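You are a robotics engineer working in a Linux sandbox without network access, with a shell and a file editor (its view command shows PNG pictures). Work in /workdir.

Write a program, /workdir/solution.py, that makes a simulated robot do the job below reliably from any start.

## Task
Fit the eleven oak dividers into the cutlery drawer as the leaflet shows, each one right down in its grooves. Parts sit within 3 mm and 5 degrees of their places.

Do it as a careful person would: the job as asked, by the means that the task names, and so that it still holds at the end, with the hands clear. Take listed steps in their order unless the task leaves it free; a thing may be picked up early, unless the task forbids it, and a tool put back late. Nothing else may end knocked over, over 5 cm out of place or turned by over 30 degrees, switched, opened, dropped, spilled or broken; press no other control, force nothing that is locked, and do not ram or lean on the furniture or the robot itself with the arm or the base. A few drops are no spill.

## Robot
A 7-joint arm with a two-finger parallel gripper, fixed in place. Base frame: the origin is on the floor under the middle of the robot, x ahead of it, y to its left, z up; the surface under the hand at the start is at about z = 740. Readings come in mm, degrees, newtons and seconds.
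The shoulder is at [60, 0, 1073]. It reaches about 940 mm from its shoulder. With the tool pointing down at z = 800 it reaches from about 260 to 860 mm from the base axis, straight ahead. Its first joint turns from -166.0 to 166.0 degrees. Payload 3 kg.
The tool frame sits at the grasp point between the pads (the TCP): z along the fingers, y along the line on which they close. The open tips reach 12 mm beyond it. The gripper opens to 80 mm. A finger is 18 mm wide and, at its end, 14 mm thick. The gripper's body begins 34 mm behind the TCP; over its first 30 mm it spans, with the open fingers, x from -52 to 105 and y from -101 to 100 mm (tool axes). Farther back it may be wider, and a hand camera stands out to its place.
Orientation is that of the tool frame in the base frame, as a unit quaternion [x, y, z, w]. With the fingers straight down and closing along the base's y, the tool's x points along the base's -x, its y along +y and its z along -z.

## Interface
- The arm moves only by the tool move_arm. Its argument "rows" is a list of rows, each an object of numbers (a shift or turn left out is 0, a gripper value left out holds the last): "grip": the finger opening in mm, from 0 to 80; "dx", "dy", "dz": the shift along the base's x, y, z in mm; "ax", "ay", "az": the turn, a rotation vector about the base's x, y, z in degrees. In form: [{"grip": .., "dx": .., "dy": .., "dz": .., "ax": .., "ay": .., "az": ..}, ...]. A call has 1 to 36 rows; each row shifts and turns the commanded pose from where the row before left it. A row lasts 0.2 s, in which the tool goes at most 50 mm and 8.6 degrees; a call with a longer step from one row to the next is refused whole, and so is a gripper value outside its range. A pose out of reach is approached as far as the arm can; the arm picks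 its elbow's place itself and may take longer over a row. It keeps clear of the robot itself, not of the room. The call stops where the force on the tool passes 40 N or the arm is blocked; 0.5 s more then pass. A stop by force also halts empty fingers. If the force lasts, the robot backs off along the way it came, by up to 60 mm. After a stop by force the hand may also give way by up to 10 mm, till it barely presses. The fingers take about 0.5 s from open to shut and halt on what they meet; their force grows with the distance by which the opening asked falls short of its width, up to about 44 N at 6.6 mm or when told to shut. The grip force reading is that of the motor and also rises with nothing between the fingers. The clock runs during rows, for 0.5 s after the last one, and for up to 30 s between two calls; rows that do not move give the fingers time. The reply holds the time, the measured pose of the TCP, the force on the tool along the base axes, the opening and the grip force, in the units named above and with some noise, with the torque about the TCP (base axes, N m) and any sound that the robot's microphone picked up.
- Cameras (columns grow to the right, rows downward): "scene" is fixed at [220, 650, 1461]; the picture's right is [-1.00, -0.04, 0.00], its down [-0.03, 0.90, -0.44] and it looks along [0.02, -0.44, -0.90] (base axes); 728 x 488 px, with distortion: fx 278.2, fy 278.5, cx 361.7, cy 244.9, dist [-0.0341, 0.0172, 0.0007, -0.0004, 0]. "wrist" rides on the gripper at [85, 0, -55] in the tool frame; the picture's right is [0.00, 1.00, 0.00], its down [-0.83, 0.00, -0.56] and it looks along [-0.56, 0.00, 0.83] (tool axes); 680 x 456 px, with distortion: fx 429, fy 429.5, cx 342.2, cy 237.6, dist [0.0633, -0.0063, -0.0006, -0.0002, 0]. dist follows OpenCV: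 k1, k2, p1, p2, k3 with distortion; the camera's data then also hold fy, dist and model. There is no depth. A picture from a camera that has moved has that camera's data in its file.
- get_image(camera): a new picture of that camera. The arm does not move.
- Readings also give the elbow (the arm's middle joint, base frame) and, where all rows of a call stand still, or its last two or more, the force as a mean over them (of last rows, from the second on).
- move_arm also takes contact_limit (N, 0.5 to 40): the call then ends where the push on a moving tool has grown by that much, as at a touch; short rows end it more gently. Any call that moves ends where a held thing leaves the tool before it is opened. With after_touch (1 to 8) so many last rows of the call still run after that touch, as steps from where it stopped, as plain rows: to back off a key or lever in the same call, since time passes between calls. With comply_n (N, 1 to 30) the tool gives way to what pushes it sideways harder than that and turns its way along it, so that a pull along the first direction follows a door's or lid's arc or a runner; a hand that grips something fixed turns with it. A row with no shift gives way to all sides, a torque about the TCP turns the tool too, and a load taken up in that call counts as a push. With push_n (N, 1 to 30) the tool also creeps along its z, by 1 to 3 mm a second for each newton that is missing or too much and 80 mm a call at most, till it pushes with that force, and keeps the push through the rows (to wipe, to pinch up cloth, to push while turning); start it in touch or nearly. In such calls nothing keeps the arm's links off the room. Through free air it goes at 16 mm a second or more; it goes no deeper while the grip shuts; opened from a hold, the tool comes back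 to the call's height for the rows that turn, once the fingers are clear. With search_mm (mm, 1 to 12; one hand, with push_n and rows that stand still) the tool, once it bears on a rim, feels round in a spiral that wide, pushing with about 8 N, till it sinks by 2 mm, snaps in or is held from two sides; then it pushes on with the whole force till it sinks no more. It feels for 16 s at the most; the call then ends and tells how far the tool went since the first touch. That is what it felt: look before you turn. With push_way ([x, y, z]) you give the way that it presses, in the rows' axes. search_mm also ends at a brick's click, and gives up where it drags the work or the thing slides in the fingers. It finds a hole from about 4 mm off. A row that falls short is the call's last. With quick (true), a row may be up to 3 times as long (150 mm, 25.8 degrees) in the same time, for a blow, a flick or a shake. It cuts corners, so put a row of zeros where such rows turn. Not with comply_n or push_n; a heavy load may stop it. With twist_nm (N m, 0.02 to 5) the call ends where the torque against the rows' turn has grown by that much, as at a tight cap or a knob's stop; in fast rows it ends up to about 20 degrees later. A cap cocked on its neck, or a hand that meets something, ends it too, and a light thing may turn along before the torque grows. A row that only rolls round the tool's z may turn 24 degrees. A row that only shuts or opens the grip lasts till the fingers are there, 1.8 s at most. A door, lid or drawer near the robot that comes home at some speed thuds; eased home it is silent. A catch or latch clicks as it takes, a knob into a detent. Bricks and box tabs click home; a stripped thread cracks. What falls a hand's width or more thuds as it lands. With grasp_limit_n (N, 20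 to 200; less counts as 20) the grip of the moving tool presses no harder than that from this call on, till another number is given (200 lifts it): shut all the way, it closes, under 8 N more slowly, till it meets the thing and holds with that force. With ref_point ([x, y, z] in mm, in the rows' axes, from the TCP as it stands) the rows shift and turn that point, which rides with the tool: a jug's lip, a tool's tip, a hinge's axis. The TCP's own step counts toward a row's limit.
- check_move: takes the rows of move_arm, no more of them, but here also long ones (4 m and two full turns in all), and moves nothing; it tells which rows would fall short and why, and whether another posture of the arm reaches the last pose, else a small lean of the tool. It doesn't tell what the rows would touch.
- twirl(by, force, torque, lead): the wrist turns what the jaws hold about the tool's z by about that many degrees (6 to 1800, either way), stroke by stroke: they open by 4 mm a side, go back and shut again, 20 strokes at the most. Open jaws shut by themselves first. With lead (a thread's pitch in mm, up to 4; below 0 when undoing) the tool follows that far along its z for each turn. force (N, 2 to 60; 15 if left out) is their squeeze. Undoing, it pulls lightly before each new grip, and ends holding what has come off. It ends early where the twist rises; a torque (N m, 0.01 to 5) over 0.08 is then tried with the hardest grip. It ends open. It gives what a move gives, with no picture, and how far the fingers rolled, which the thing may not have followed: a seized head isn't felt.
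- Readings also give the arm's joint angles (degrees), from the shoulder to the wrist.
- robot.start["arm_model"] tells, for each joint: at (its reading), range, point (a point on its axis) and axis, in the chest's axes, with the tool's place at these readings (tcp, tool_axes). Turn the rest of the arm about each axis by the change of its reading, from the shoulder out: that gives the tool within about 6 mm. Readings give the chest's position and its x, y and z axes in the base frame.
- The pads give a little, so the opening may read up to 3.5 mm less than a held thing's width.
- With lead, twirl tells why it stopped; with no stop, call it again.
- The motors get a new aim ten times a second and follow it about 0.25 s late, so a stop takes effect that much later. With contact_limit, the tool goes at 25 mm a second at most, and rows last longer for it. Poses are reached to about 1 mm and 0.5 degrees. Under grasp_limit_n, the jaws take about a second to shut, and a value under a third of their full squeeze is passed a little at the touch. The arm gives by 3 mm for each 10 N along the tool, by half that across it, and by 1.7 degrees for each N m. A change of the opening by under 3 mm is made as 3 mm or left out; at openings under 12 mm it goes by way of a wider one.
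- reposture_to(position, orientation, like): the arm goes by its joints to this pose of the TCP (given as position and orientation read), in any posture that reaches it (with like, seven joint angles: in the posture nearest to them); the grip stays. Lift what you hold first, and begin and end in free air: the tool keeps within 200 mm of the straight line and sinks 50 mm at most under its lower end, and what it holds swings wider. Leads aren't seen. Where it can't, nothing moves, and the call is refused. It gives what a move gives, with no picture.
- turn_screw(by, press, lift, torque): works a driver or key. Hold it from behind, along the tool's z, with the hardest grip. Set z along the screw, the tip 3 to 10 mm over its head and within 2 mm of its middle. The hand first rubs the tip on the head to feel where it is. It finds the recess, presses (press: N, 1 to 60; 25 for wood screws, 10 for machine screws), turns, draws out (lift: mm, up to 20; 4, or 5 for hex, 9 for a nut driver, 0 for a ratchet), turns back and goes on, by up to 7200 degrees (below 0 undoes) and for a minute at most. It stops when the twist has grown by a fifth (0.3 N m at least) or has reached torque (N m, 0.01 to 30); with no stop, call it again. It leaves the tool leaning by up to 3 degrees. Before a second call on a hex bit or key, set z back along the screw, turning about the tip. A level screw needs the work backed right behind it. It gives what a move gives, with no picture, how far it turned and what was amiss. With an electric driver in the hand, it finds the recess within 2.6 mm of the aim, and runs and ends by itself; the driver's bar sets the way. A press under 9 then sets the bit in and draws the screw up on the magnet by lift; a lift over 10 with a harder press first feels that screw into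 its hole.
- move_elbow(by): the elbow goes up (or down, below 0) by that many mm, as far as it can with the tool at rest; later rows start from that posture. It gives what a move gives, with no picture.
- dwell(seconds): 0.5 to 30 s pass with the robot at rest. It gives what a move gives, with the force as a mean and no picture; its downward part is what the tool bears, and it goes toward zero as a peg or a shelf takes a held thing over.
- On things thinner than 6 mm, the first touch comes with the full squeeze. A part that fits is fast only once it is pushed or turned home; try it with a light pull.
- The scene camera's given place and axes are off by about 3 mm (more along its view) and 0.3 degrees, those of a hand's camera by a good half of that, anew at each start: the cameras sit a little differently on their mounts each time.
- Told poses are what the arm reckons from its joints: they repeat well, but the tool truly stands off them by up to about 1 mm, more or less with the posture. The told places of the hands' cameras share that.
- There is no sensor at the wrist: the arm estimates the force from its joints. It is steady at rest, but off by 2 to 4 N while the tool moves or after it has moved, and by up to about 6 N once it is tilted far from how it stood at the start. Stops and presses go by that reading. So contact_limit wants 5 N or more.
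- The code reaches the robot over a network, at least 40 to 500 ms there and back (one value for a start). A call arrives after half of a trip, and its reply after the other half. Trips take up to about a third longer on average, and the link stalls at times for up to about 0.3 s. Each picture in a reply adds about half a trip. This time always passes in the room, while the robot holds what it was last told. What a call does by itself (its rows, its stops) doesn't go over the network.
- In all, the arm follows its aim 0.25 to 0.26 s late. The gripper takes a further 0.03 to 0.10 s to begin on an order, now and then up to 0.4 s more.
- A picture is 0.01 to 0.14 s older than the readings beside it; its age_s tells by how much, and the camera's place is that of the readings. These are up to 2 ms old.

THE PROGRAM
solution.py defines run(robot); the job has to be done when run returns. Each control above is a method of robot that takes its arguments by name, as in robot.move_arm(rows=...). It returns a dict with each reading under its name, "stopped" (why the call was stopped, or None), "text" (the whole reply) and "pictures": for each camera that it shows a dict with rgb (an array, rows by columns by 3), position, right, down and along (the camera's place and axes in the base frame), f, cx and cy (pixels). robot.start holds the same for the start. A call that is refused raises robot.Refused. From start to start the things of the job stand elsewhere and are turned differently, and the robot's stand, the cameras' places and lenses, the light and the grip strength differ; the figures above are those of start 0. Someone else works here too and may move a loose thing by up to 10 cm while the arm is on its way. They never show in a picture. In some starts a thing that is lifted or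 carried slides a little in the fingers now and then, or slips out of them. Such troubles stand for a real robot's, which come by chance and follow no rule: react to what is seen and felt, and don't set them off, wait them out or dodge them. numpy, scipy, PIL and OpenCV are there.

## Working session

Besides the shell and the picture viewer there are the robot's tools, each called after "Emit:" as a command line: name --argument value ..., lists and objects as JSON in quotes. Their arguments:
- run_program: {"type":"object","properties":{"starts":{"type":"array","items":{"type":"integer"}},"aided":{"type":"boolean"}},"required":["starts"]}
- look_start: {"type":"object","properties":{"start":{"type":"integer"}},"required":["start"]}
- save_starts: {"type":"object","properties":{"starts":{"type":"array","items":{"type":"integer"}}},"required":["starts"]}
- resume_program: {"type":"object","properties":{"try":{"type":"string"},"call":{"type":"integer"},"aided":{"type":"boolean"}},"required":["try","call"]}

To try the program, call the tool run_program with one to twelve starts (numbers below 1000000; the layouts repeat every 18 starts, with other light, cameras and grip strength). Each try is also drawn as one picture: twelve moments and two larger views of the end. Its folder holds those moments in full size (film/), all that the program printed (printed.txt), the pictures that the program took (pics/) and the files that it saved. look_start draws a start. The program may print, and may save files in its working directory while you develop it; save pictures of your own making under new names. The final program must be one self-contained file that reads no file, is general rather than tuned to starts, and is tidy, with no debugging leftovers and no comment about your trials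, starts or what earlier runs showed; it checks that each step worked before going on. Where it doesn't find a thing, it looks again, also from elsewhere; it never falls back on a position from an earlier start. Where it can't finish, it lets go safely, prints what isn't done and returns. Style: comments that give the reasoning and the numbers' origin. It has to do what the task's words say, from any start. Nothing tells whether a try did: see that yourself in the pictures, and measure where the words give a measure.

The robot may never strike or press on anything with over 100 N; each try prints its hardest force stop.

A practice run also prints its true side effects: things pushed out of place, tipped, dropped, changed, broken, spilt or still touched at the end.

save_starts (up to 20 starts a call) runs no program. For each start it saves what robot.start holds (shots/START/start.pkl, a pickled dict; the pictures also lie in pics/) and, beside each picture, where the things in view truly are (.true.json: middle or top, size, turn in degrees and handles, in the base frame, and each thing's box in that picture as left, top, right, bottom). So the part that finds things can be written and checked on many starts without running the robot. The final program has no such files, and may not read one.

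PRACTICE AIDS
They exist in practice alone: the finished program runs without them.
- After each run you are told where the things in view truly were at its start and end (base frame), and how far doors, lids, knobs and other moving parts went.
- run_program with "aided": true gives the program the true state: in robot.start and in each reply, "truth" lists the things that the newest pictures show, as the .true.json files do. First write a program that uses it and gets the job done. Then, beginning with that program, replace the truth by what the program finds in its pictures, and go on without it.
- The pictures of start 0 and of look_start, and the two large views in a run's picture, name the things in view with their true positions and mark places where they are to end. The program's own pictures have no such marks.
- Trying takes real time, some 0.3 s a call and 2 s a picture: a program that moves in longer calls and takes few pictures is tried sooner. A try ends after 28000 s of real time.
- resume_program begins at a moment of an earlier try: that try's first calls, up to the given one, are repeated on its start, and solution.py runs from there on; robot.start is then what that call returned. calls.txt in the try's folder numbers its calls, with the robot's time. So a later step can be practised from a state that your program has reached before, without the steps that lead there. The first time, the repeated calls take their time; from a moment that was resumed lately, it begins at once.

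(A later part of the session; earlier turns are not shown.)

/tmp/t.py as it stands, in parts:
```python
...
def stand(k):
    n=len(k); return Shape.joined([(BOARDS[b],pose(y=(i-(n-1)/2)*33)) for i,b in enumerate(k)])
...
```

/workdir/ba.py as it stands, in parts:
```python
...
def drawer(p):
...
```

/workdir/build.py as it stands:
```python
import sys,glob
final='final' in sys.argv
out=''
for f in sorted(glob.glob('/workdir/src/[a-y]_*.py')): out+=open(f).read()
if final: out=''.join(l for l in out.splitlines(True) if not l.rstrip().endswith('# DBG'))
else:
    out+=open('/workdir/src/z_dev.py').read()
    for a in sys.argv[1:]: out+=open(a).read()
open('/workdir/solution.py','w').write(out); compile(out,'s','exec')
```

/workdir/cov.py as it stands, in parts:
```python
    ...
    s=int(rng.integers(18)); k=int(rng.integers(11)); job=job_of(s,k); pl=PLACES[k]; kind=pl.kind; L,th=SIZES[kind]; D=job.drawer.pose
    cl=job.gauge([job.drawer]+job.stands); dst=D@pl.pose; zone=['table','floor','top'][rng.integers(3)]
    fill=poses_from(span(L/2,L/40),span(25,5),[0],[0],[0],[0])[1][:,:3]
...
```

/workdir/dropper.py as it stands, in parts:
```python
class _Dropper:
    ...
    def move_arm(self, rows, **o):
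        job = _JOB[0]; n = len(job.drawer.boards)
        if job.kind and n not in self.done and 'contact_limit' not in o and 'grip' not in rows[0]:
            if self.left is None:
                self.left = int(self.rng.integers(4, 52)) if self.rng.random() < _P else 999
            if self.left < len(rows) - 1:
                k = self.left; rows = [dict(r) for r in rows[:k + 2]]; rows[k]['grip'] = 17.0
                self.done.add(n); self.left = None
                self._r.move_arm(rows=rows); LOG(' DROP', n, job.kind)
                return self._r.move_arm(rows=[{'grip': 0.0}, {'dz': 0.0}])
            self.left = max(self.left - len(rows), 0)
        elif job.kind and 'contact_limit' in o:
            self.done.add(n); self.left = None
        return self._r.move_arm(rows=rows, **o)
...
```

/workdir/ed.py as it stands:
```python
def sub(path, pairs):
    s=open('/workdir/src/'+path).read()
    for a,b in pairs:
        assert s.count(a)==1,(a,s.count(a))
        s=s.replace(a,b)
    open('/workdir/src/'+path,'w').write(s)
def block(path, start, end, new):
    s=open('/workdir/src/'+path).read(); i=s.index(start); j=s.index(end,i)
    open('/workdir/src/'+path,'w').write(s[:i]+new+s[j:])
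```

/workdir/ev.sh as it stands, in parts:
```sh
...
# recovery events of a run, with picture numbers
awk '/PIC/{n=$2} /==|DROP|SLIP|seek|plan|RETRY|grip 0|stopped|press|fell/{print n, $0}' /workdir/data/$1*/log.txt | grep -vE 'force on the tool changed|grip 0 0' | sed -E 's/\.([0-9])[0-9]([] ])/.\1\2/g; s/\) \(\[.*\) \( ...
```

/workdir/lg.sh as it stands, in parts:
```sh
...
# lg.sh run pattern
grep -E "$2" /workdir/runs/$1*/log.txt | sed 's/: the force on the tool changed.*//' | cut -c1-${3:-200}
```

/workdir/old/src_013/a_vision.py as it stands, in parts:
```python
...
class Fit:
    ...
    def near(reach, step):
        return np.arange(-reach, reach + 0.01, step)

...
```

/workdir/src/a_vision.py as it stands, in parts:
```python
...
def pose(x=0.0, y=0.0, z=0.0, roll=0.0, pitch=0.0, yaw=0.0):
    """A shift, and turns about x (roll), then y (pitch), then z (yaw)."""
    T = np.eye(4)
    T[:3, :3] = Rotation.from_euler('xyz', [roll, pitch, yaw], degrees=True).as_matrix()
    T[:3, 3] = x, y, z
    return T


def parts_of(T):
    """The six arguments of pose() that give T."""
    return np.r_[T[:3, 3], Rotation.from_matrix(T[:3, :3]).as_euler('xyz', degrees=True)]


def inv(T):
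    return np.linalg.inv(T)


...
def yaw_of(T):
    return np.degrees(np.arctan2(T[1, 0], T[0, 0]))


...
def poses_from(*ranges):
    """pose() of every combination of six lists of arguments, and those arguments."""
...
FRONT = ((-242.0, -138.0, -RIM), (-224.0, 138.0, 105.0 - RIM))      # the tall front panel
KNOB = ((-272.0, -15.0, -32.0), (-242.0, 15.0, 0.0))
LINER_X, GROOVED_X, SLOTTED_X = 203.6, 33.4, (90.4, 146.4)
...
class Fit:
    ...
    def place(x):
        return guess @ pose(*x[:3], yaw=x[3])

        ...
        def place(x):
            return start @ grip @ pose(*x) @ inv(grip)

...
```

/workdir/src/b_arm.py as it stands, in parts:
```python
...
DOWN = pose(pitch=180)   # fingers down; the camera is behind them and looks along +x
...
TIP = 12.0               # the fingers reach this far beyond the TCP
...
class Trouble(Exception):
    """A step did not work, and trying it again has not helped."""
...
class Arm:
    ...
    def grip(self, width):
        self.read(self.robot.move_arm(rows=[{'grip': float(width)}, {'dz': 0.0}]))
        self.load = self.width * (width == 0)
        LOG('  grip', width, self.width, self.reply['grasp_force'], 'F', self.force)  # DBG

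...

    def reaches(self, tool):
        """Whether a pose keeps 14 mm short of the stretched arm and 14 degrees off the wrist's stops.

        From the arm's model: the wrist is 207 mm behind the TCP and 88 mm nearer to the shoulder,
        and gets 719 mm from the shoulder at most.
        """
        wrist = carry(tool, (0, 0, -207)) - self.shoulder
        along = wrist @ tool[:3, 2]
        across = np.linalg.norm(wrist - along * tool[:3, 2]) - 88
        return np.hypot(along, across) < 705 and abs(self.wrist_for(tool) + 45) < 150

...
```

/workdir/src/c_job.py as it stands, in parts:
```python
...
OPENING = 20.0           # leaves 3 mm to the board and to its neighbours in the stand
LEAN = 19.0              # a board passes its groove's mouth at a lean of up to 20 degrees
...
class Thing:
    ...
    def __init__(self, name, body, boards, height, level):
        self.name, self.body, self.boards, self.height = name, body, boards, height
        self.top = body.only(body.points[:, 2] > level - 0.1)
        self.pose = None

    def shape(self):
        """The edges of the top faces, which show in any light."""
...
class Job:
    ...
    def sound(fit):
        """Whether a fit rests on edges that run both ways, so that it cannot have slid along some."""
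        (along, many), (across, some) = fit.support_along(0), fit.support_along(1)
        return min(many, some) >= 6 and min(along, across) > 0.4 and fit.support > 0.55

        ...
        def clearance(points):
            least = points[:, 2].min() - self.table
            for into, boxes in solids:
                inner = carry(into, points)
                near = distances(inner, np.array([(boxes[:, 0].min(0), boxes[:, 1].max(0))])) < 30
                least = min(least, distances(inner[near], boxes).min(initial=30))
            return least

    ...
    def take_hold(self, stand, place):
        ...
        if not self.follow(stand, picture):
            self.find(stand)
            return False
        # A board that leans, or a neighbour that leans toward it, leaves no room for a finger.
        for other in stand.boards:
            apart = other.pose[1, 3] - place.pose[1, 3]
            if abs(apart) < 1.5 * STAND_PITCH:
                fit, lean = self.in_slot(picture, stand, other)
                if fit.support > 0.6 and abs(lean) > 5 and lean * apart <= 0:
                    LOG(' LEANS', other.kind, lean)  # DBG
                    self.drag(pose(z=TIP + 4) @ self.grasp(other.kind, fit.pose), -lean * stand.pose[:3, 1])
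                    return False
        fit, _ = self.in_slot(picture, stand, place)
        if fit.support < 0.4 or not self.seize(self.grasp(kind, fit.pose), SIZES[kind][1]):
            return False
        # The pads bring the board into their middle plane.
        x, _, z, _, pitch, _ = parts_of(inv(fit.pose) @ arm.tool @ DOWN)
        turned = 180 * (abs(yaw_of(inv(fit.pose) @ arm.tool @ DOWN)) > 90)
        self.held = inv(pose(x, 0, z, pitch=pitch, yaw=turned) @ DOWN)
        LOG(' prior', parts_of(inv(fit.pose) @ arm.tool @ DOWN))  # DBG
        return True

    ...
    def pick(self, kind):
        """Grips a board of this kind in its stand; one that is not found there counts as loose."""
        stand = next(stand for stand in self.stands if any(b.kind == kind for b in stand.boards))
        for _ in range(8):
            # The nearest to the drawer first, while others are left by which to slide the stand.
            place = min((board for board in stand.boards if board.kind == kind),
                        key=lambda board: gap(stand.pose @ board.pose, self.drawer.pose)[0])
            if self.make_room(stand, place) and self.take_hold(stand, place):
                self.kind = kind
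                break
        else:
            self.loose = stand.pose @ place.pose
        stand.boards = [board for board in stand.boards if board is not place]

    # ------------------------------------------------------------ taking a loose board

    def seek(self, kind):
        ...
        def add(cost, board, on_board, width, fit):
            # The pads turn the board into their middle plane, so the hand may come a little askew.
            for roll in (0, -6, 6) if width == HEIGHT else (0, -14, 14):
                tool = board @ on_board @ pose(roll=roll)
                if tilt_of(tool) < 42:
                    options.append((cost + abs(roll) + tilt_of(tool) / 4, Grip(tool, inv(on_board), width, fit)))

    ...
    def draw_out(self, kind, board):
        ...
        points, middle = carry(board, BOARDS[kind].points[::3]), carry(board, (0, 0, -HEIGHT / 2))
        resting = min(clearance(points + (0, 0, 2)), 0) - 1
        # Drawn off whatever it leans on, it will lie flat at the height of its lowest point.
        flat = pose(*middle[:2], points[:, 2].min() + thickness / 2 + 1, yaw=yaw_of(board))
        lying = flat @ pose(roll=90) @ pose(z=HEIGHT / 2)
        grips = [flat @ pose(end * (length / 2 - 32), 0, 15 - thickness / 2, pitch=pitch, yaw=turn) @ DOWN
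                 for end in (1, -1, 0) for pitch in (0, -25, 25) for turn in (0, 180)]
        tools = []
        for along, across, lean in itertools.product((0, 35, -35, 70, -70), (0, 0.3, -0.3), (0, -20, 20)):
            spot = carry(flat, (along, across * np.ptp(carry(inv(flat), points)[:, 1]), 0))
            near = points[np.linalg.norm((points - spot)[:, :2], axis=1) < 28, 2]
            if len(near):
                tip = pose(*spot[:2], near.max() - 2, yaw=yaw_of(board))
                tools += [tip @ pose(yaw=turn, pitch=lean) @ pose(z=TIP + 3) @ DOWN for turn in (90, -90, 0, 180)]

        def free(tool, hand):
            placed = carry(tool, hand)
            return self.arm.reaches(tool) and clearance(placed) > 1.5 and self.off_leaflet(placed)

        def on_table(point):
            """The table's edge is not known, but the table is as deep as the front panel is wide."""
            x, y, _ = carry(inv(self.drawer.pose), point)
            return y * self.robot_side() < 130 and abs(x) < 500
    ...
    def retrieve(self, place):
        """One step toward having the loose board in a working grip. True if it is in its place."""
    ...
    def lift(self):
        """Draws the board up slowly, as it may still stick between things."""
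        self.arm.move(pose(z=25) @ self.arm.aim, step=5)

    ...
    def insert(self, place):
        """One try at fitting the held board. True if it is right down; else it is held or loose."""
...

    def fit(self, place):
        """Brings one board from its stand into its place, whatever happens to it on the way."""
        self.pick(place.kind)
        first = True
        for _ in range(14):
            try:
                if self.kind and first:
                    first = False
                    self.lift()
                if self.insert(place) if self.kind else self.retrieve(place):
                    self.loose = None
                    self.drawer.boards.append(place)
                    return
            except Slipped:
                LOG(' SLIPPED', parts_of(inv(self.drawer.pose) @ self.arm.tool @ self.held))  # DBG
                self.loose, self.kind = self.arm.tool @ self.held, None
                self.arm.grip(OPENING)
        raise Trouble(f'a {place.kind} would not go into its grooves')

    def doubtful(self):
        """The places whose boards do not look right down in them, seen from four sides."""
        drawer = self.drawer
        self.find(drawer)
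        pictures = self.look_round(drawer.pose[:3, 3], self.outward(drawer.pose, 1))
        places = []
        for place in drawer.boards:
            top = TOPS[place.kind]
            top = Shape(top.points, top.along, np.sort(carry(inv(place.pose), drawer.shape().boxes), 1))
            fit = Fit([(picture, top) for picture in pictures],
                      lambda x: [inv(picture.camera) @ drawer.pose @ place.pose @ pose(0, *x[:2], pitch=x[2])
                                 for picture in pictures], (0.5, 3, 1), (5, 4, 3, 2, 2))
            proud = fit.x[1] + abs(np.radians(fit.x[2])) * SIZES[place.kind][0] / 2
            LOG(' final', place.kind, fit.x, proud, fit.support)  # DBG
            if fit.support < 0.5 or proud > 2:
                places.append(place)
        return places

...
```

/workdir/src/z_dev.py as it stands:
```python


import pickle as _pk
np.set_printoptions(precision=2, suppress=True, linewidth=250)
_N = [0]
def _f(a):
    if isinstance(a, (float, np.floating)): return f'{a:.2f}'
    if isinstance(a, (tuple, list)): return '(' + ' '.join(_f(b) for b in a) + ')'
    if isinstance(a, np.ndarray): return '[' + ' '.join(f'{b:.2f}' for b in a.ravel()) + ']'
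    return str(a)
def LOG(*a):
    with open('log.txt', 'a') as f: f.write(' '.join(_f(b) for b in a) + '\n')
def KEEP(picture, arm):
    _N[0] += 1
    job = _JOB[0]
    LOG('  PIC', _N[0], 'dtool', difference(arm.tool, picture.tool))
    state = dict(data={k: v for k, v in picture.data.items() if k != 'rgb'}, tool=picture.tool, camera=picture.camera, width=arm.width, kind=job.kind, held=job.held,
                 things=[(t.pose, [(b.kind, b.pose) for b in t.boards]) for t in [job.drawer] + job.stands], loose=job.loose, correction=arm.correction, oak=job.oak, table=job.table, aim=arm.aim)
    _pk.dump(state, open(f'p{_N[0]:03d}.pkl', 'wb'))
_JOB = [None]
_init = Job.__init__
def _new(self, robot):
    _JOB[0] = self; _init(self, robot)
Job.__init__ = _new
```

View /workdir/v/p.jpg

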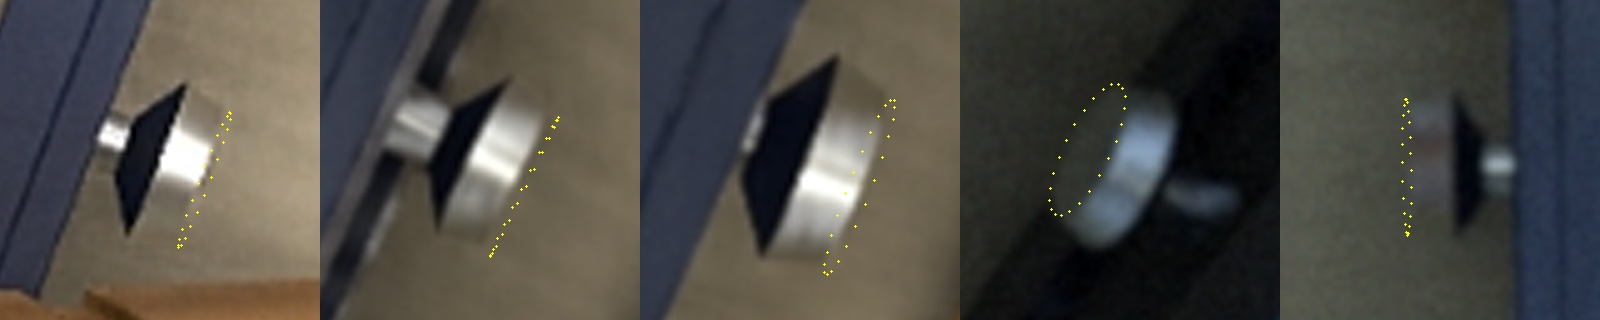

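```bash
cd /workdir && python - <<'E'
from ed import *
sub('a_vision.py',[("KNOB = ((-272.0, -15.0, -32.0), (-242.0, 15.0, 0.0))","KNOB = ((-261.0, -13.0, -28.5), (-242.0, 13.0, -2.5))")])
sub('b_arm.py',[("def reaches(self, tool):","def reaches(self, tool, spare=14):"),("and 14 degrees off the wrist's stops","and some degrees off the wrist's stops"),("+ 45) < 150","+ 45) < 164 - spare")])
sub('c_job.py',[
("""        for along, across, lean in itertools.product((0, 35, -35, 70, -70), (0, 0.3, -0.3), (0, -20, 20)):
""","""        for along, across in itertools.product((0, 35, -35, 70, -70), (0, 0.25, -0.25, 0.5, -0.5)):
"""),
("""                tip = pose(*spot[:2], near.max() - 2, yaw=yaw_of(board))
                tools += [tip @ pose(yaw=turn, pitch=lean) @ pose(z=TIP + 3) @ DOWN for turn in (90, -90, 0, 180)]
""","""                # Beside the drawer, the hand only fits if it is about square to it.
                tip = pose(*spot[:2], near.max() - 2, yaw=yaw_of(self.drawer.pose))
                leans = poses_from([0], [0], [0], [0], (0, -10, 10, -22, 22, -35, 35),
                                   np.add.outer((0, 6, -6, 15, -15), (0, 90, 180, 270)).ravel())[0]
                tools += list(tip @ leans @ pose(z=TIP + 3) @ DOWN)
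"""),
("self.arm.reaches(tool) and clearance(placed) > 1.5","self.arm.reaches(tool, 4) and clearance(placed) > 1.5"),
])
E
python build.py; sed -i "s/zone=\['table','floor','top'\]\[rng.integers(3)\]/zone=sys.argv[3].split(',')[rng.integers(len(sys.argv[3].split(',')))]/" cov.py
OMP_NUM_THREADS=1 python cov.py 1 240 table > v/c1.txt & OMP_NUM_THREADS=1 python cov.py 2 240 table > v/c2.txt; wait; cat v/c1.txt v/c2.txt
```

```text
FAIL 0 2 table [-278.   16.] 89 side -1.0
FAIL 8 0 table [-309.   62.] -76 side -1.0
FAIL 6 0 table [-271.    4.] 89 side -1.0
FAIL 14 6 table [-293. -106.] 79 side 1.0
FAIL 12 5 table [275. -84.] -75 side -1.0
[(('table', 'FAIL'), 5), (('table', 'drag'), 23), (('table', 'grip stand'), 3)]
FAIL 0 0 table [-275.   15.] -89 side -1.0
FAIL 8 4 table [-289.  -37.] -78 side -1.0
FAIL 13 0 table [-310.  -34.] 68 side -1.0
FAIL 5 3 table [-320.   50.] -65 side -1.0
FAIL 12 4 table [-316.   83.] -72 side -1.0
FAIL 12 5 table [ 272. -110.] -77 side -1.0
FAIL 14 5 table [-293. -118.] 72 side 1.0
FAIL 12 5 table [271. -70.] -77 side -1.0
[(('table', 'FAIL'), 8), (('table', 'drag'), 21), (('table', 'grip flat'), 1)]
```

```bash
cd /workdir && sed -i "s/return self._r.move_arm(rows=\[{'grip': 0.0}, {'dz': 0.0}\])/self._r.move_arm(rows=[{'dz': 0.0}])\n                return self._r.move_arm(rows=[{'grip': 0.0}, {'dz': 0.0}])/" dropper.py && python mkresume.py 015_start10 71 'job.fit(place)
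job.fit(PLACES[7])
job.fit(PLACES[8])
job.fit(PLACES[9])
job.fit(PLACES[10])
print(job.doubtful())
job.withdraw()'
```

```text
015_start10 call 326
```

Emit:
resume_program --try "015_start10" --call 326

```text
start 10: the program ran to its end; ended at 1092 s after 243 calls; force stops 0; side effects: none; picture: runs/020_start10/film.png
truly, at the start (base frame, mm): drawer carcass middle [466.0, 474.0, 792.0], turned 142.0 degrees; end liner middle [231.0, 798.0, 771.0], turned 41.0 degrees; end liner middle [295.0, 723.0, 771.0], turned 41.0 degrees; grooved divider middle [252.0, 773.0, 771.0], turned 41.0 degrees; three-slot divider middle [210.0, 823.0, 771.0], turned 41.0 degrees; three-slot divider middle [274.0, 748.0, 771.0], turned 41.0 degrees; two-slot divider middle [632.0, 199.0, 771.0], turned 38.0 degrees; two-slot divider middle [672.0, 147.0, 771.0], turned 38.0 degrees; two-slot divider middle [713.0, 94.0, 771.0], turned 38.0 degrees; plain divider middle [652.0, 173.0, 771.0], turned 38.0 degrees; plain divider middle [692.0, 121.0, 771.0], turned 38.0 degrees; plain divider middle [733.0, 68.0, 771.0], turned 38.0 degrees
truly, at the end (base frame, mm): drawer carcass middle [466.0, 473.0, 792.0], turned 142.0 degrees; end liner middle [291.0, 610.0, 777.0], turned -128.0 degrees; end liner middle [612.0, 359.0, 777.0], turned 52.0 degrees; grooved divider middle [425.0, 506.0, 777.0], turned 52.0 degrees; three-slot divider middle [336.0, 575.0, 777.0], turned 52.0 degrees; three-slot divider middle [381.0, 540.0, 777.0], turned 52.0 degrees; two-slot divider middle [358.0, 558.0, 777.0], turned 142.0 degrees; two-slot divider middle [393.0, 602.0, 777.0], turned 142.0 degrees; two-slot divider middle [324.0, 514.0, 777.0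], turned 142.0 degrees; plain divider middle [518.0, 433.0, 777.0], turned 142.0 degrees; plain divider middle [554.0, 476.0, 777.0], turned 142.0 degrees; plain divider middle [484.0, 388.0, 777.0], turned 142.0 degrees
[]
```

```bash
cd /workdir; cp -r runs/020_start10 data/; grep -E '==|LEANS|board|RETRY|press|final|UNWIND|SLIP|seek|plan' data/020_start10/log.txt | cut -c1-130; grep -A9 LEANS data/020_start10/log.txt | sed 's/: the force on the tool changed.*//' | cut -c1-150 | head -10
```

```text
 UNWIND (3.80 -28.20 0.70 138.00 0.50 70.20 -0.30) [0.27 -0.24 -0.14 0.11 0.00 -0.14] 637.60 None
 follow stand of lengthwise boards [-0.17 -0.06 -0.76 -0.08] err [0.12 0.04 0.12 0.04] sup 0.75 (0.74 631) (0.78 134)
 board plain divider [-0.76 -1.16 0.31 -0.18] (1.00 0.43 0.55)
 board two-slot divider [-0.56 0.12 0.65 0.03] (0.94 0.61 0.59)
 board plain divider [-0.66 0.43 0.11 -0.16] (0.40 0.18 0.62)
 LEANS plain divider -9.00
 follow stand of lengthwise boards [-0.38 0.46 -0.44 -0.07] err [0.11 0.05 0.13 0.04] sup 0.76 (0.75 621) (0.82 134)
 board plain divider [-0.48 -1.26 0.28 -0.11] (1.00 0.43 0.57)
 board two-slot divider [-0.32 -0.07 0.28 0.09] (0.96 0.56 0.49)
 board plain divider [0.24 0.54 -0.17 0.05] (1.00 0.51 0.59)
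 board two-slot divider [-0.32 -0.07 0.28 0.09] (0.96 0.56 0.49)
 RETRY
 press 0 0.58 True [-0.90 -0.20 0.80]
 follow stand of lengthwise boards [-0.13 0.32 0.14 -0.02] err [0.10 0.04 0.11 0.04] sup 0.69 (0.67 575) (0.79 135)
 board plain divider [-0.19 0.08 -0.01 -0.01] (0.99 0.43 0.53)
 board two-slot divider [-0.17 -0.09 0.09 0.13] (1.00 0.57 0.55)
 board plain divider [0.02 -1.36 -0.47 -0.04] (1.00 0.55 0.38)
 board two-slot divider [-0.17 -0.09 0.09 0.13] (1.00 0.57 0.55)
 RETRY
 press 0 0.24 True [-0.30 -1.10 0.80]
 follow stand of lengthwise boards [-0.23 -0.10 0.42 0.06] err [0.10 0.05 0.12 0.04] sup 0.66 (0.62 518) (0.84 144)
 board plain divider [0.18 0.17 0.00 0.04] (0.99 0.51 0.60)
 board plain divider [0.18 0.17 0.00 0.04] (0.99 0.51 0.60)
 press 0 0.12 True [-1.20 -0.10 0.80]
 follow stand of lengthwise boards [0.79 -0.66 -0.81 -0.14] err [0.11 0.06 0.16 0.04] sup 0.66 (0.55 397) (0.93 157)
 board plain divider [-0.39 -1.00 0.79 -0.01] (0.93 0.61 0.52)
 board plain divider [-0.39 -1.00 0.79 -0.01] (0.93 0.61 0.52)
 SLIPPED [-481.15 141.33 120.52 -0.11 -0.00 -98.12]
 follow stand of crosswise boards [0.00 0.00 0.00 0.00] err [10.00 10.00 1.00 5.00] sup 0.00 (0.00 0) (0.00 0)
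 follow stand of crosswise boards [0.00 0.00 0.00 0.00] err [10.00 10.00 1.00 5.00] sup 0.00 (0.00 0) (0.00 0)
 follow stand of lengthwise boards [-0.12 0.32 -1.87 0.15] err [0.12 0.10 0.32 0.06] sup 0.78 (0.80 296) (0.73 154)
 seek 4 (([-423.23 153.48 -43.14 87.03 0.09 100.07] 897 0.81 -6.11) ([-472.39 144.75 -45.73 -92.97 0.09 100.07] 897 0.81 -6.11) ([
 plan 50.00 False [95.00 0.00 -25.00 90.00 0.00 180.00] tilt 3.03 rest ([-233.00 93.00 87.00 0.00 0.00 90.00] 90.00)
 follow stand of crosswise boards [0.00 0.00 0.00 0.00] err [10.00 10.00 1.00 5.00] sup 0.00 (0.00 0) (0.00 0)
 follow stand of crosswise boards [0.00 0.00 0.00 0.00] err [10.00 10.00 1.00 5.00] sup 0.00 (0.00 0) (0.00 0)
 follow stand of lengthwise boards [0.00 -0.51 -0.43 0.04] err [0.10 0.26 0.40 0.07] sup 0.95 (0.92 140) (0.99 121)
 seek 4 (([-231.08 91.74 87.45 0.53 -0.05 90.24] 897 0.85 -5.36) ([-231.54 91.78 37.45 -179.47 -0.05 90.24] 897 0.85 -5.36) ([-231
 plan 10.00 True [49.00 -0.00 -4.00 0.00 -0.00 180.00] tilt 0.53 rest False
 press 0 0.52 True [-0.60 0.00 0.90]
 follow stand of lengthwise boards [-0.02 0.81 -0.75 -0.17] err [0.10 0.05 0.14 0.03] sup 0.94 (0.92 320) (0.98 162)
 board plain divider [-0.06 0.06 0.47 -0.03] (0.98 0.50 0.53)
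 board plain divider [-0.06 0.06 0.47 -0.03] (0.98 0.50 0.53)
 press 0 0.16 True [-0.60 -0.90 0.70]
 final end liner [-0.58 -0.17 -0.09] -0.00 0.85
 final end liner [-0.35 -0.57 -0.14] -0.29 0.87
 final grooved divider [-0.25 -0.06 0.02] -0.01 0.87
 final three-slot divider [0.06 -0.00 0.12] 0.23 0.87
 final three-slot divider [0.00 -0.06 -0.03] -0.01 0.93
 final two-slot divider [0.19 0.07 0.05] 0.14 0.92
 final two-slot divider [0.01 -0.27 0.01] -0.26 0.91
 final two-slot divider [0.37 -0.10 0.41] 0.49 0.96
 final plain divider [0.46 0.35 -0.12] 0.59 0.99
 final plain divider [0.27 -0.25 -0.04] -0.17 0.91
 final plain divider [0.66 0.04 -0.29] 0.62 0.94
 LEANS plain divider -9.00
  mv 7 e [-0.43 0.19 0.18 -0.12 -0.13 0.05] F [-0.50 -0.10 0.20] M (0.02 -0.14 0.08) w 20.20 j (5 26 0 115 0 39 -40) t 643.40 
  grip 0 0.00 26.00 F [-0.60 -0.10 0.20]
  mv 3 e [-0.70 0.65 0.48 -0.17 -0.19 0.30] F [-1.10 -0.50 0.50] M (0.10 -0.15 0.05) w 0.00 j (8 27 0 114 0 40 -36) t 645.90 
  mv 12 e [0.20 0.25 -0.02 -0.17 -0.19 0.30] F [-1.10 0.00 0.30] M (0.15 -0.05 -0.02) w 0.00 j (8 33 0 113 -1 34 -36) t 649.10 
  mv 12 e [-0.40 0.15 8.88 -0.17 -0.19 0.30] F [-1.40 0.30 1.40] M (0.07 -0.06 -0.01) w 0.00 j (7 34 1 113 -1 33 -36) t 651.50 stopped in row 10
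  mv 2 e [0.19 0.12 -0.82 -0.13 -0.30 0.34] F [-1.60 -0.70 4.80] M (0.17 -0.12 -0.22) w 0.00 j (8 33 1 114 -1 33 -35) t 652.70 
  mv 3 e [-0.50 0.00 -2.90 -0.04 0.11 -0.04] F [-1.10 0.20 -0.50] M (0.04 -0.13 -0.09) w 0.00 j (8 30 1 115 -1 36 -35) t 654.10 
  mv 6 e [0.28 0.17 -1.78 0.06 0.15 -0.32] F [-0.60 0.10 -0.20] M (0.12 -0.03 0.05) w 0.00 j (5 20 0 114 0 47 -39) t 656.00 
  grip 20.00 20.20 0.10 F [-0.60 0.10 -0.10]
```

```bash
cd /workdir && grep -E 'held|   at |depths|crease|RETRY|press|stopped' data/020_start10/log.txt | sed 's/: the force on the tool changed.*//; s/  mv.*stopped/ stopped/' | awk '/held/{c++} c>=1&&c<=4' | sed -E 's/\.([0-9])[0-9]([] ])/.\1\2/g' | cut -c1-130 | grep -vE 'at (above|0|3|4) ' | head -48
```

```text
  held [0.3 0.2 -15.6 -0.2 3.5 0.0] sup (0.9 96) (1.0 5) (1.0 90)
   at 1 along -0.6 across [-1.4 -3.3] depth [2.4 -3.6] F [-4.2 1.4 2.3] M [-0.1 0.0 -0.0]
   at 2 along 1.2 across [-3.1 -1.3] depth [0.1 3.3] F [-2.2 2.0 5.9] M [-0.0 -0.0 -0.2]
   at 5 along 1.2 across [-2.9 -3.1] depth [2.7 3.2] F [-0.0 2.3 19.7] M [-0.1 0.1 0.0]
 RETRY
  held [0.1 -0.0 1.7 0.1 0.7 0.0] sup (0.8 90) (1.0 5) (1.0 90)
   at 1 along 0.7 across [-0.6 -2.7] depth [3.7 -2.9] F [-2.6 0.2 0.3] M [0.0 0.0 -0.0]
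   at 2 along 1.0 across [-1.2 -0.2] depth [2.8 5.7] F [-1.4 -0.3 0.0] M [-0.0 -0.0 -0.0]
   at 5 along 0.5 across [0.4 0.9] depth [14.0 13.8] F [-0.1 1.1 -0.2] M [-0.0 0.0 -0.0]
   crease -0.91
   depths [13.7 13.5]
   at down along 0.7 across [0.6 1.2] depth [20.2 20.3] F [-1.0 0.9 0.6] M [-0.0 0.1 0.1]
   at down along 0.3 across [-0.0 0.4] depth [44.3 44.4] F [-0.5 0.7 0.2] M [-0.1 0.0 0.0]
   crease -0.49
   depths [44.6 44.5]
 stopped in row 11
 press 0 0.5 True [-0.9 -0.2 0.8]
  held [0.8 0.2 -0.2 -0.3 0.2 -0.0] sup (1.0 69) (1.0 5) (1.0 90)
   at 1 along 0.4 across [-2.1 -3.8] depth [2.7 -3.4] F [-3.4 1.1 1.0] M [-0.0 0.1 -0.0]
   at 2 along 1.4 across [-2.9 -1.5] depth [1.4 4.5] F [-4.3 0.8 1.7] M [0.0 0.0 -0.0]
   at 5 along -2.7 across [0.0 0.0] depth [9.7 10.8] F [-8.0 2.3 7.1] M [-0.0 0.1 -0.1]
   crease 30.36
   depths [2.9 20.9]
 RETRY
  held [0.3 -0.0 0.0 0.1 0.0 0.0] sup (0.7 60) (1.0 5) (1.0 90)
   at 1 along 0.7 across [-1.9 -3.2] depth [2.6 -2.4] F [-2.1 1.8 1.3] M [0.0 -0.0 0.0]
   at 2 along 0.7 across [-1.4 -0.2] depth [3.0 5.3] F [-3.1 0.5 1.6] M [0.1 -0.0 0.0]
   at 5 along 0.5 across [1.1 1.2] depth [13.8 14.6] F [-2.6 0.4 0.6] M [-0.1 -0.0 0.0]
   crease -0.39
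   depths [13.9 14.4]
   at down along 0.5 across [1.1 0.9] depth [20.6 20.3] F [-0.5 -0.5 0.2] M [0.0 0.0 0.0]
   at down along 0.4 across [0.5 0.6] depth [31.5 31.3] F [-0.0 -0.0 0.1] M [-0.1 -0.0 0.0]
   crease -0.25
   depths [31.6 31.2]
 stopped in row 10
 press 0 0.2 True [-0.3 -1.1 0.8]
```

```bash
cd /workdir && python - <<'E'
from ed import *
block('c_job.py','    def fit(self, place):','    def doubtful(','''    def fit(self, place):
        """Brings one board from its stand into its place, whatever happens to it on the way."""
        for step in range(18):
            try:
                if step == 0:
                    self.pick(place.kind)
                elif self.insert(place) if self.kind else self.retrieve(place):
                    self.loose = None
                    self.drawer.boards.append(place)
                    return
            except Slipped:
                LOG(' SLIPPED', parts_of(inv(self.drawer.pose) @ self.arm.tool @ self.held))  # DBG
                self.loose, self.kind = self.arm.tool @ self.held, None
                self.arm.grip(OPENING)
        raise Trouble(f'the {place.kind} would not go into its grooves')

''')
sub('c_job.py',[
("""        stand.boards = [board for board in stand.boards if board is not place]
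""","""        stand.boards = [board for board in stand.boards if board is not place]
        if self.kind:
            self.lift()
"""),
("Grips a board of this kind in its stand; one","Lifts a board of this kind from its stand; one"),
("fit.support > 0.55","fit.support > 0.5"),
("if fit.support > 0.6 and abs(lean)","if fit.support > 0.5 and abs(lean)"),
("if fit.support < 0.4 or not self.seize","if fit.support < 0.6 or not self.seize"),
("        self.pose = None\n","        self.pose = None\n        self.picture = None      # in which it was last found\n"),
])
E
python build.py dropper.py; cat > ev.sh <<'E'
#!/bin/bash
# recovery events of a run, with picture numbers
awk '/PIC/{n=$2} /==|DROP|SLIP|seek|plan|RETRY|stopped|press|SHORT|UNWIND|DRAW|LEANS|room/{print n, $0}' /workdir/data/$1*/log.txt | grep -vE 'force on the tool changed|held thing left' | sed -E 's/\.([0-9])[0-9]([] ])/.\1\2/g; s/\) \(\[.*\)\)$/) ../; s/SHORT.*elbow[^|]*/SHORT/' | cut -c1-${2:-150}
E
cat > brief.sh <<'E'
#!/bin/bash
# one line per board
for d in /workdir/data/$1*; do echo "## $(basename $d)"; awk '/PIC/{n=$2} /^==/{printf "\n%s %s:", n, substr($2,1,5)} /DROP/{printf " drop"} /SLIPPED/{printf " SLIP@%s", n} /^ seek/{printf " seek"} /^ plan/{printf " plan%d%s", $2, ($3=="True"?"F":($NF=="90.00)"?"S":"L"))} /RETRY/{printf " RETRY@%s", n} /^ press/{printf " p%.1f", $3} /SHORT/{printf " short@%s", n} /UNWIND/{printf " unw"} /DRAW/{printf " DRAW"} /LEANS/{printf " LEAN"} /^ room/{printf " room%s", $2} /^ find/{printf " FIND"} /stopped/&&!/changed|held thing/{printf " STOP@%s", n} /^ final/{if($(NF-1)>2||$NF<0.6) printf " DOUBT"} END{print ""}' $d/log.txt | paste -sd'|' ; done
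E
chmod +x brief.sh; ./brief.sh 020
```

```text
## 020_start10
 unw LEAN short@4 RETRY@4 short@4 p0.6 RETRY@12 p0.2 p0.1 SLIP@22 seek plan50S seek plan10F p0.5 p0.2
```

Emit:
run_program --starts '[1,14,6,17,2]' --aided true

```text
start 1: the program ran to its end; ended at 890 s after 434 calls; force stops 0; side effects: cd short2 was dropped, not set down; cd cross2 was dropped, not set down; cd liner2 was dropped, not set down; picture: runs/021_start1/film.png
truly, at the start (base frame, mm): drawer carcass middle [519.0, 319.0, 792.0], turned -44.0 degrees; end liner middle [255.0, 663.0, 771.0], turned 41.0 degrees; end liner middle [319.0, 588.0, 771.0], turned 41.0 degrees; grooved divider middle [276.0, 638.0, 771.0], turned 41.0 degrees; three-slot divider middle [233.0, 688.0, 771.0], turned 41.0 degrees; three-slot divider middle [298.0, 613.0, 771.0], turned 41.0 degrees; two-slot divider middle [765.0, 74.0, 771.0], turned 14.0 degrees; two-slot divider middle [781.0, 10.0, 771.0], turned 14.0 degrees; two-slot divider middle [797.0, -54.0, 771.0], turned 14.0 degrees; plain divider middle [773.0, 42.0, 771.0], turned 14.0 degrees; plain divider middle [789.0, -22.0, 771.0], turned 14.0 degrees; plain divider middle [805.0, -86.0, 771.0], turned 14.0 degrees; slotted stand middle [785.0, -6.0, 749.0], turned -76.0 degrees
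truly, at the end (base frame, mm): drawer carcass middle [518.0, 321.0, 792.0], turned -44.0 degrees; end liner middle [680.0, 167.0, 777.0], turned 46.0 degrees; end liner middle [385.0, 449.0, 777.0], turned -134.0 degrees; grooved divider middle [556.0, 285.0, 777.0], turned 46.0 degrees; three-slot divider middle [638.0, 207.0, 777.0], turned 46.0 degrees; three-slot divider middle [598.0, 245.0, 777.0], turned -134.0 degrees; two-slot divider middle [618.0, 226.0, 777.0], turned -44.0 degrees; two-slot divider middle [776.0, 23.0, 773.0], turned 14.0 degrees; two-slot divider middle [797.0, -54.0, 771.0], turned 14.0 degrees; plain divider middle [772.0, 45.0, 771.0], turned 14.0 degrees; plain divider middle [789.0, -22.0, 771.0], turned 14.0 degrees; plain divider middle [805.0, -86.0, 771.0], turned 14.0 degrees; slotted stand middle [785.0, -6.0, 749.0], turned -76.0 degrees
Not done: the two-slot divider lies where the hand cannot get at it. Still to be fitted: two-slot divider, two-slot divider, plain divider, plain divider, plain divider.

start 14: the program ran to its end; ended at 1700 s after 745 calls; force stops 2, the hardest at 40 N; side effects: none; picture: runs/021_start14/film.png
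truly, at the start (base frame, mm): drawer carcass middle [392.0, 319.0, 792.0], turned 140.0 degrees; end liner middle [82.0, 629.0, 771.0], turned 15.0 degrees; end liner middle [106.0, 533.0, 771.0], turned 15.0 degrees; grooved divider middle [90.0, 597.0, 771.0], turned 15.0 degrees; three-slot divider middle [73.0, 661.0, 771.0], turned 15.0 degrees; three-slot divider middle [98.0, 565.0, 771.0], turned 15.0 degrees; two-slot divider middle [728.0, 213.0, 771.0], turned 35.0 degrees; two-slot divider middle [767.0, 160.0, 771.0], turned 35.0 degrees; two-slot divider middle [805.0, 106.0, 771.0], turned 35.0 degrees; plain divider middle [747.0, 186.0, 771.0], turned 35.0 degrees; plain divider middle [786.0, 133.0, 771.0], turned 35.0 degrees; plain divider middle [824.0, 79.0, 771.0], turned 35.0 degrees
truly, at the end (base frame, mm): drawer carcass middle [395.0, 317.0, 792.0], turned 140.0 degrees; end liner middle [226.0, 462.0, 777.0], turned -130.0 degrees; end liner middle [536.0, 197.0, 777.0], turned -130.0 degrees; grooved divider middle [356.0, 351.0, 777.0], turned 50.0 degrees; three-slot divider middle [270.0, 424.0, 777.0], turned 50.0 degrees; three-slot divider middle [312.0, 388.0, 777.0], turned 50.0 degrees; two-slot divider middle [291.0, 407.0, 777.0], turned 140.0 degrees; two-slot divider middle [439.0, 319.0, 757.0], turned 105.0 degrees; plain divider middle [757.0, 172.0, 771.0], turned 36.0 degrees; slotted stand middle [786.0, 132.0, 749.0], turned -54.0 degrees; leaflet middle [664.0, 634.0, 873.0], turned -37.0 degrees
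Not done: the two-slot divider would not go into its grooves. Still to be fitted: two-slot divider, two-slot divider, plain divider, plain divider, plain divider.

start 6: the program ran to its end; ended at 295 s after 124 calls; force stops 0; side effects: none; picture: runs/021_start6/film.png
truly, at the start (base frame, mm): drawer carcass middle [447.0, 289.0, 792.0], turned -45.0 degrees; end liner middle [178.0, 589.0, 771.0], turned 50.0 degrees; end liner middle [253.0, 524.0, 771.0], turned 50.0 degrees; grooved divider middle [203.0, 567.0, 771.0], turned 50.0 degrees; three-slot divider middle [153.0, 610.0, 771.0], turned 50.0 degrees; three-slot divider middle [228.0, 546.0, 771.0], turned 50.0 degrees; two-slot divider middle [707.0, 108.0, 771.0], turned 67.0 degrees; two-slot divider middle [767.0, 82.0, 771.0], turned 67.0 degrees; two-slot divider middle [828.0, 56.0, 771.0], turned 67.0 degrees; plain divider middle [737.0, 95.0, 771.0], turned 67.0 degrees; plain divider middle [798.0, 69.0, 771.0], turned 67.0 degrees; plain divider middle [859.0, 43.0, 771.0], turned 67.0 degrees; slotted stand middle [203.0, 567.0, 749.0], turned -40.0 degrees
truly, at the end (base frame, mm): drawer carcass middle [447.0, 290.0, 792.0], turned -45.0 degrees; end liner middle [256.0, 343.0, 814.0], turned 38.0 degrees; end liner middle [316.0, 420.0, 777.0], turned -135.0 degrees; grooved divider middle [177.0, 589.0, 771.0], turned 49.0 degrees; three-slot divider middle [128.0, 632.0, 771.0], turned 49.0 degrees; three-slot divider middle [203.0, 567.0, 771.0], turned 49.0 degrees; two-slot divider middle [707.0, 108.0, 771.0], turned 67.0 degrees; two-slot divider middle [767.0, 82.0, 771.0], turned 67.0 degrees; two-slot divider middle [828.0, 56.0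, 771.0], turned 67.0 degrees; plain divider middle [737.0, 95.0, 771.0], turned 67.0 degrees; plain divider middle [798.0, 69.0, 771.0], turned 67.0 degrees; plain divider middle [859.0, 43.0, 771.0], turned 67.0 degrees; slotted stand middle [177.0, 589.0, 749.0], turned -41.0 degrees
Not done: the arm was stopped on its way. Still to be fitted: end liner, grooved divider, three-slot divider, three-slot divider, two-slot divider, two-slot divider, two-slot divider, plain divider, plain divider, plain divider.

start 17: the program ran to its end; ended at 825 s after 288 calls; force stops 0; side effects: none; picture: runs/021_start17/film.png
truly, at the start (base frame, mm): drawer carcass middle [397.0, 482.0, 792.0], turned -37.0 degrees; end liner middle [78.0, 761.0, 771.0], turned 50.0 degrees; end liner middle [154.0, 697.0, 771.0], turned 50.0 degrees; grooved divider middle [103.0, 739.0, 771.0], turned 50.0 degrees; three-slot divider middle [53.0, 782.0, 771.0], turned 50.0 degrees; three-slot divider middle [129.0, 718.0, 771.0], turned 50.0 degrees; two-slot divider middle [623.0, 235.0, 771.0], turned 10.0 degrees; two-slot divider middle [635.0, 170.0, 771.0], turned 10.0 degrees; two-slot divider middle [646.0, 105.0, 771.0], turned 10.0 degrees; plain divider middle [629.0, 202.0, 771.0], turned 10.0 degrees; plain divider middle [640.0, 137.0, 771.0], turned 10.0 degrees; plain divider middle [652.0, 72.0, 771.0], turned 10.0 degrees; slotted stand middle [103.0, 739.0, 749.0], turned -40.0 degrees
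truly, at the end (base frame, mm): drawer carcass middle [397.0, 482.0, 792.0], turned -37.0 degrees; end liner middle [72.0, 765.0, 771.0], turned 50.0 degrees; end liner middle [223.0, 728.0, 746.0], turned 61.0 degrees; grooved divider middle [97.0, 745.0, 771.0], turned 50.0 degrees; three-slot divider middle [47.0, 787.0, 771.0], turned 50.0 degrees; three-slot divider middle [120.0, 726.0, 771.0], turned 50.0 degrees; two-slot divider middle [623.0, 235.0, 771.0], turned 10.0 degrees; two-slot divider middle [635.0, 170.0, 771.0], turned 10.0 degrees; two-slot divider middle [646.0, 105.0, 771.0], turned 10.0 degrees; plain divider middle [629.0, 202.0, 771.0], turned 10.0 degrees; plain divider middle [640.0, 137.0, 771.0], turned 10.0 degrees; plain divider middle [652.0, 72.0, 771.0], turned 10.0 degrees; slotted stand middle [97.0, 744.0, 749.0], turned -40.0 degrees
Not done: the end liner lies where the hand cannot get at it. Still to be fitted: end liner, end liner, grooved divider, three-slot divider, three-slot divider, two-slot divider, two-slot divider, two-slot divider, plain divider, plain divider, plain divider.

start 2: the program ran to its end; ended at 2061 s after 741 calls; force stops 0; side effects: none; picture: runs/021_start2/film.png
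truly, at the start (base frame, mm): drawer carcass middle [420.0, 364.0, 792.0], turned -43.0 degrees; end liner middle [180.0, 708.0, 771.0], turned 41.0 degrees; end liner middle [245.0, 634.0, 771.0], turned 41.0 degrees; grooved divider middle [202.0, 683.0, 771.0], turned 41.0 degrees; three-slot divider middle [158.0, 733.0, 771.0], turned 41.0 degrees; three-slot divider middle [223.0, 659.0, 771.0], turned 41.0 degrees; two-slot divider middle [716.0, 216.0, 771.0], turned 45.0 degrees; two-slot divider middle [763.0, 169.0, 771.0], turned 45.0 degrees; two-slot divider middle [809.0, 122.0, 771.0], turned 45.0 degrees; plain divider middle [740.0, 192.0, 771.0], turned 45.0 degrees; plain divider middle [786.0, 145.0, 771.0], turned 45.0 degrees; plain divider middle [832.0, 98.0, 771.0], turned 45.0 degrees
truly, at the end (base frame, mm): drawer carcass middle [418.0, 366.0, 792.0], turned -43.0 degrees; end liner middle [580.0, 214.0, 777.0], turned -133.0 degrees; end liner middle [284.0, 493.0, 777.0], turned -133.0 degrees; grooved divider middle [456.0, 331.0, 777.0], turned 47.0 degrees; three-slot divider middle [538.0, 253.0, 777.0], turned 47.0 degrees; three-slot divider middle [498.0, 292.0, 777.0], turned 47.0 degrees; two-slot divider middle [518.0, 272.0, 777.0], turned 137.0 degrees; two-slot divider middle [666.0, 215.0, 754.0], turned 44.0 degrees; two-slot divider middle [809.0, 122.0, 771.0], turned 45.0 degrees; plain divider middle [740.0, 192.0, 771.0], turned 45.0 degrees; plain divider middle [786.0, 145.0, 771.0], turned 45.0 degrees; plain divider middle [832.0, 98.0, 771.0], turned 45.0 degrees; slotted stand middle [774.0, 157.0, 749.0], turned -45.0 degrees; leaflet middle [699.0, 549.0, 873.0], turned -38.0 degrees
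Not done: the two-slot divider would not go into its grooves. Still to be fitted: two-slot divider, two-slot divider, plain divider, plain divider, plain divider.
```

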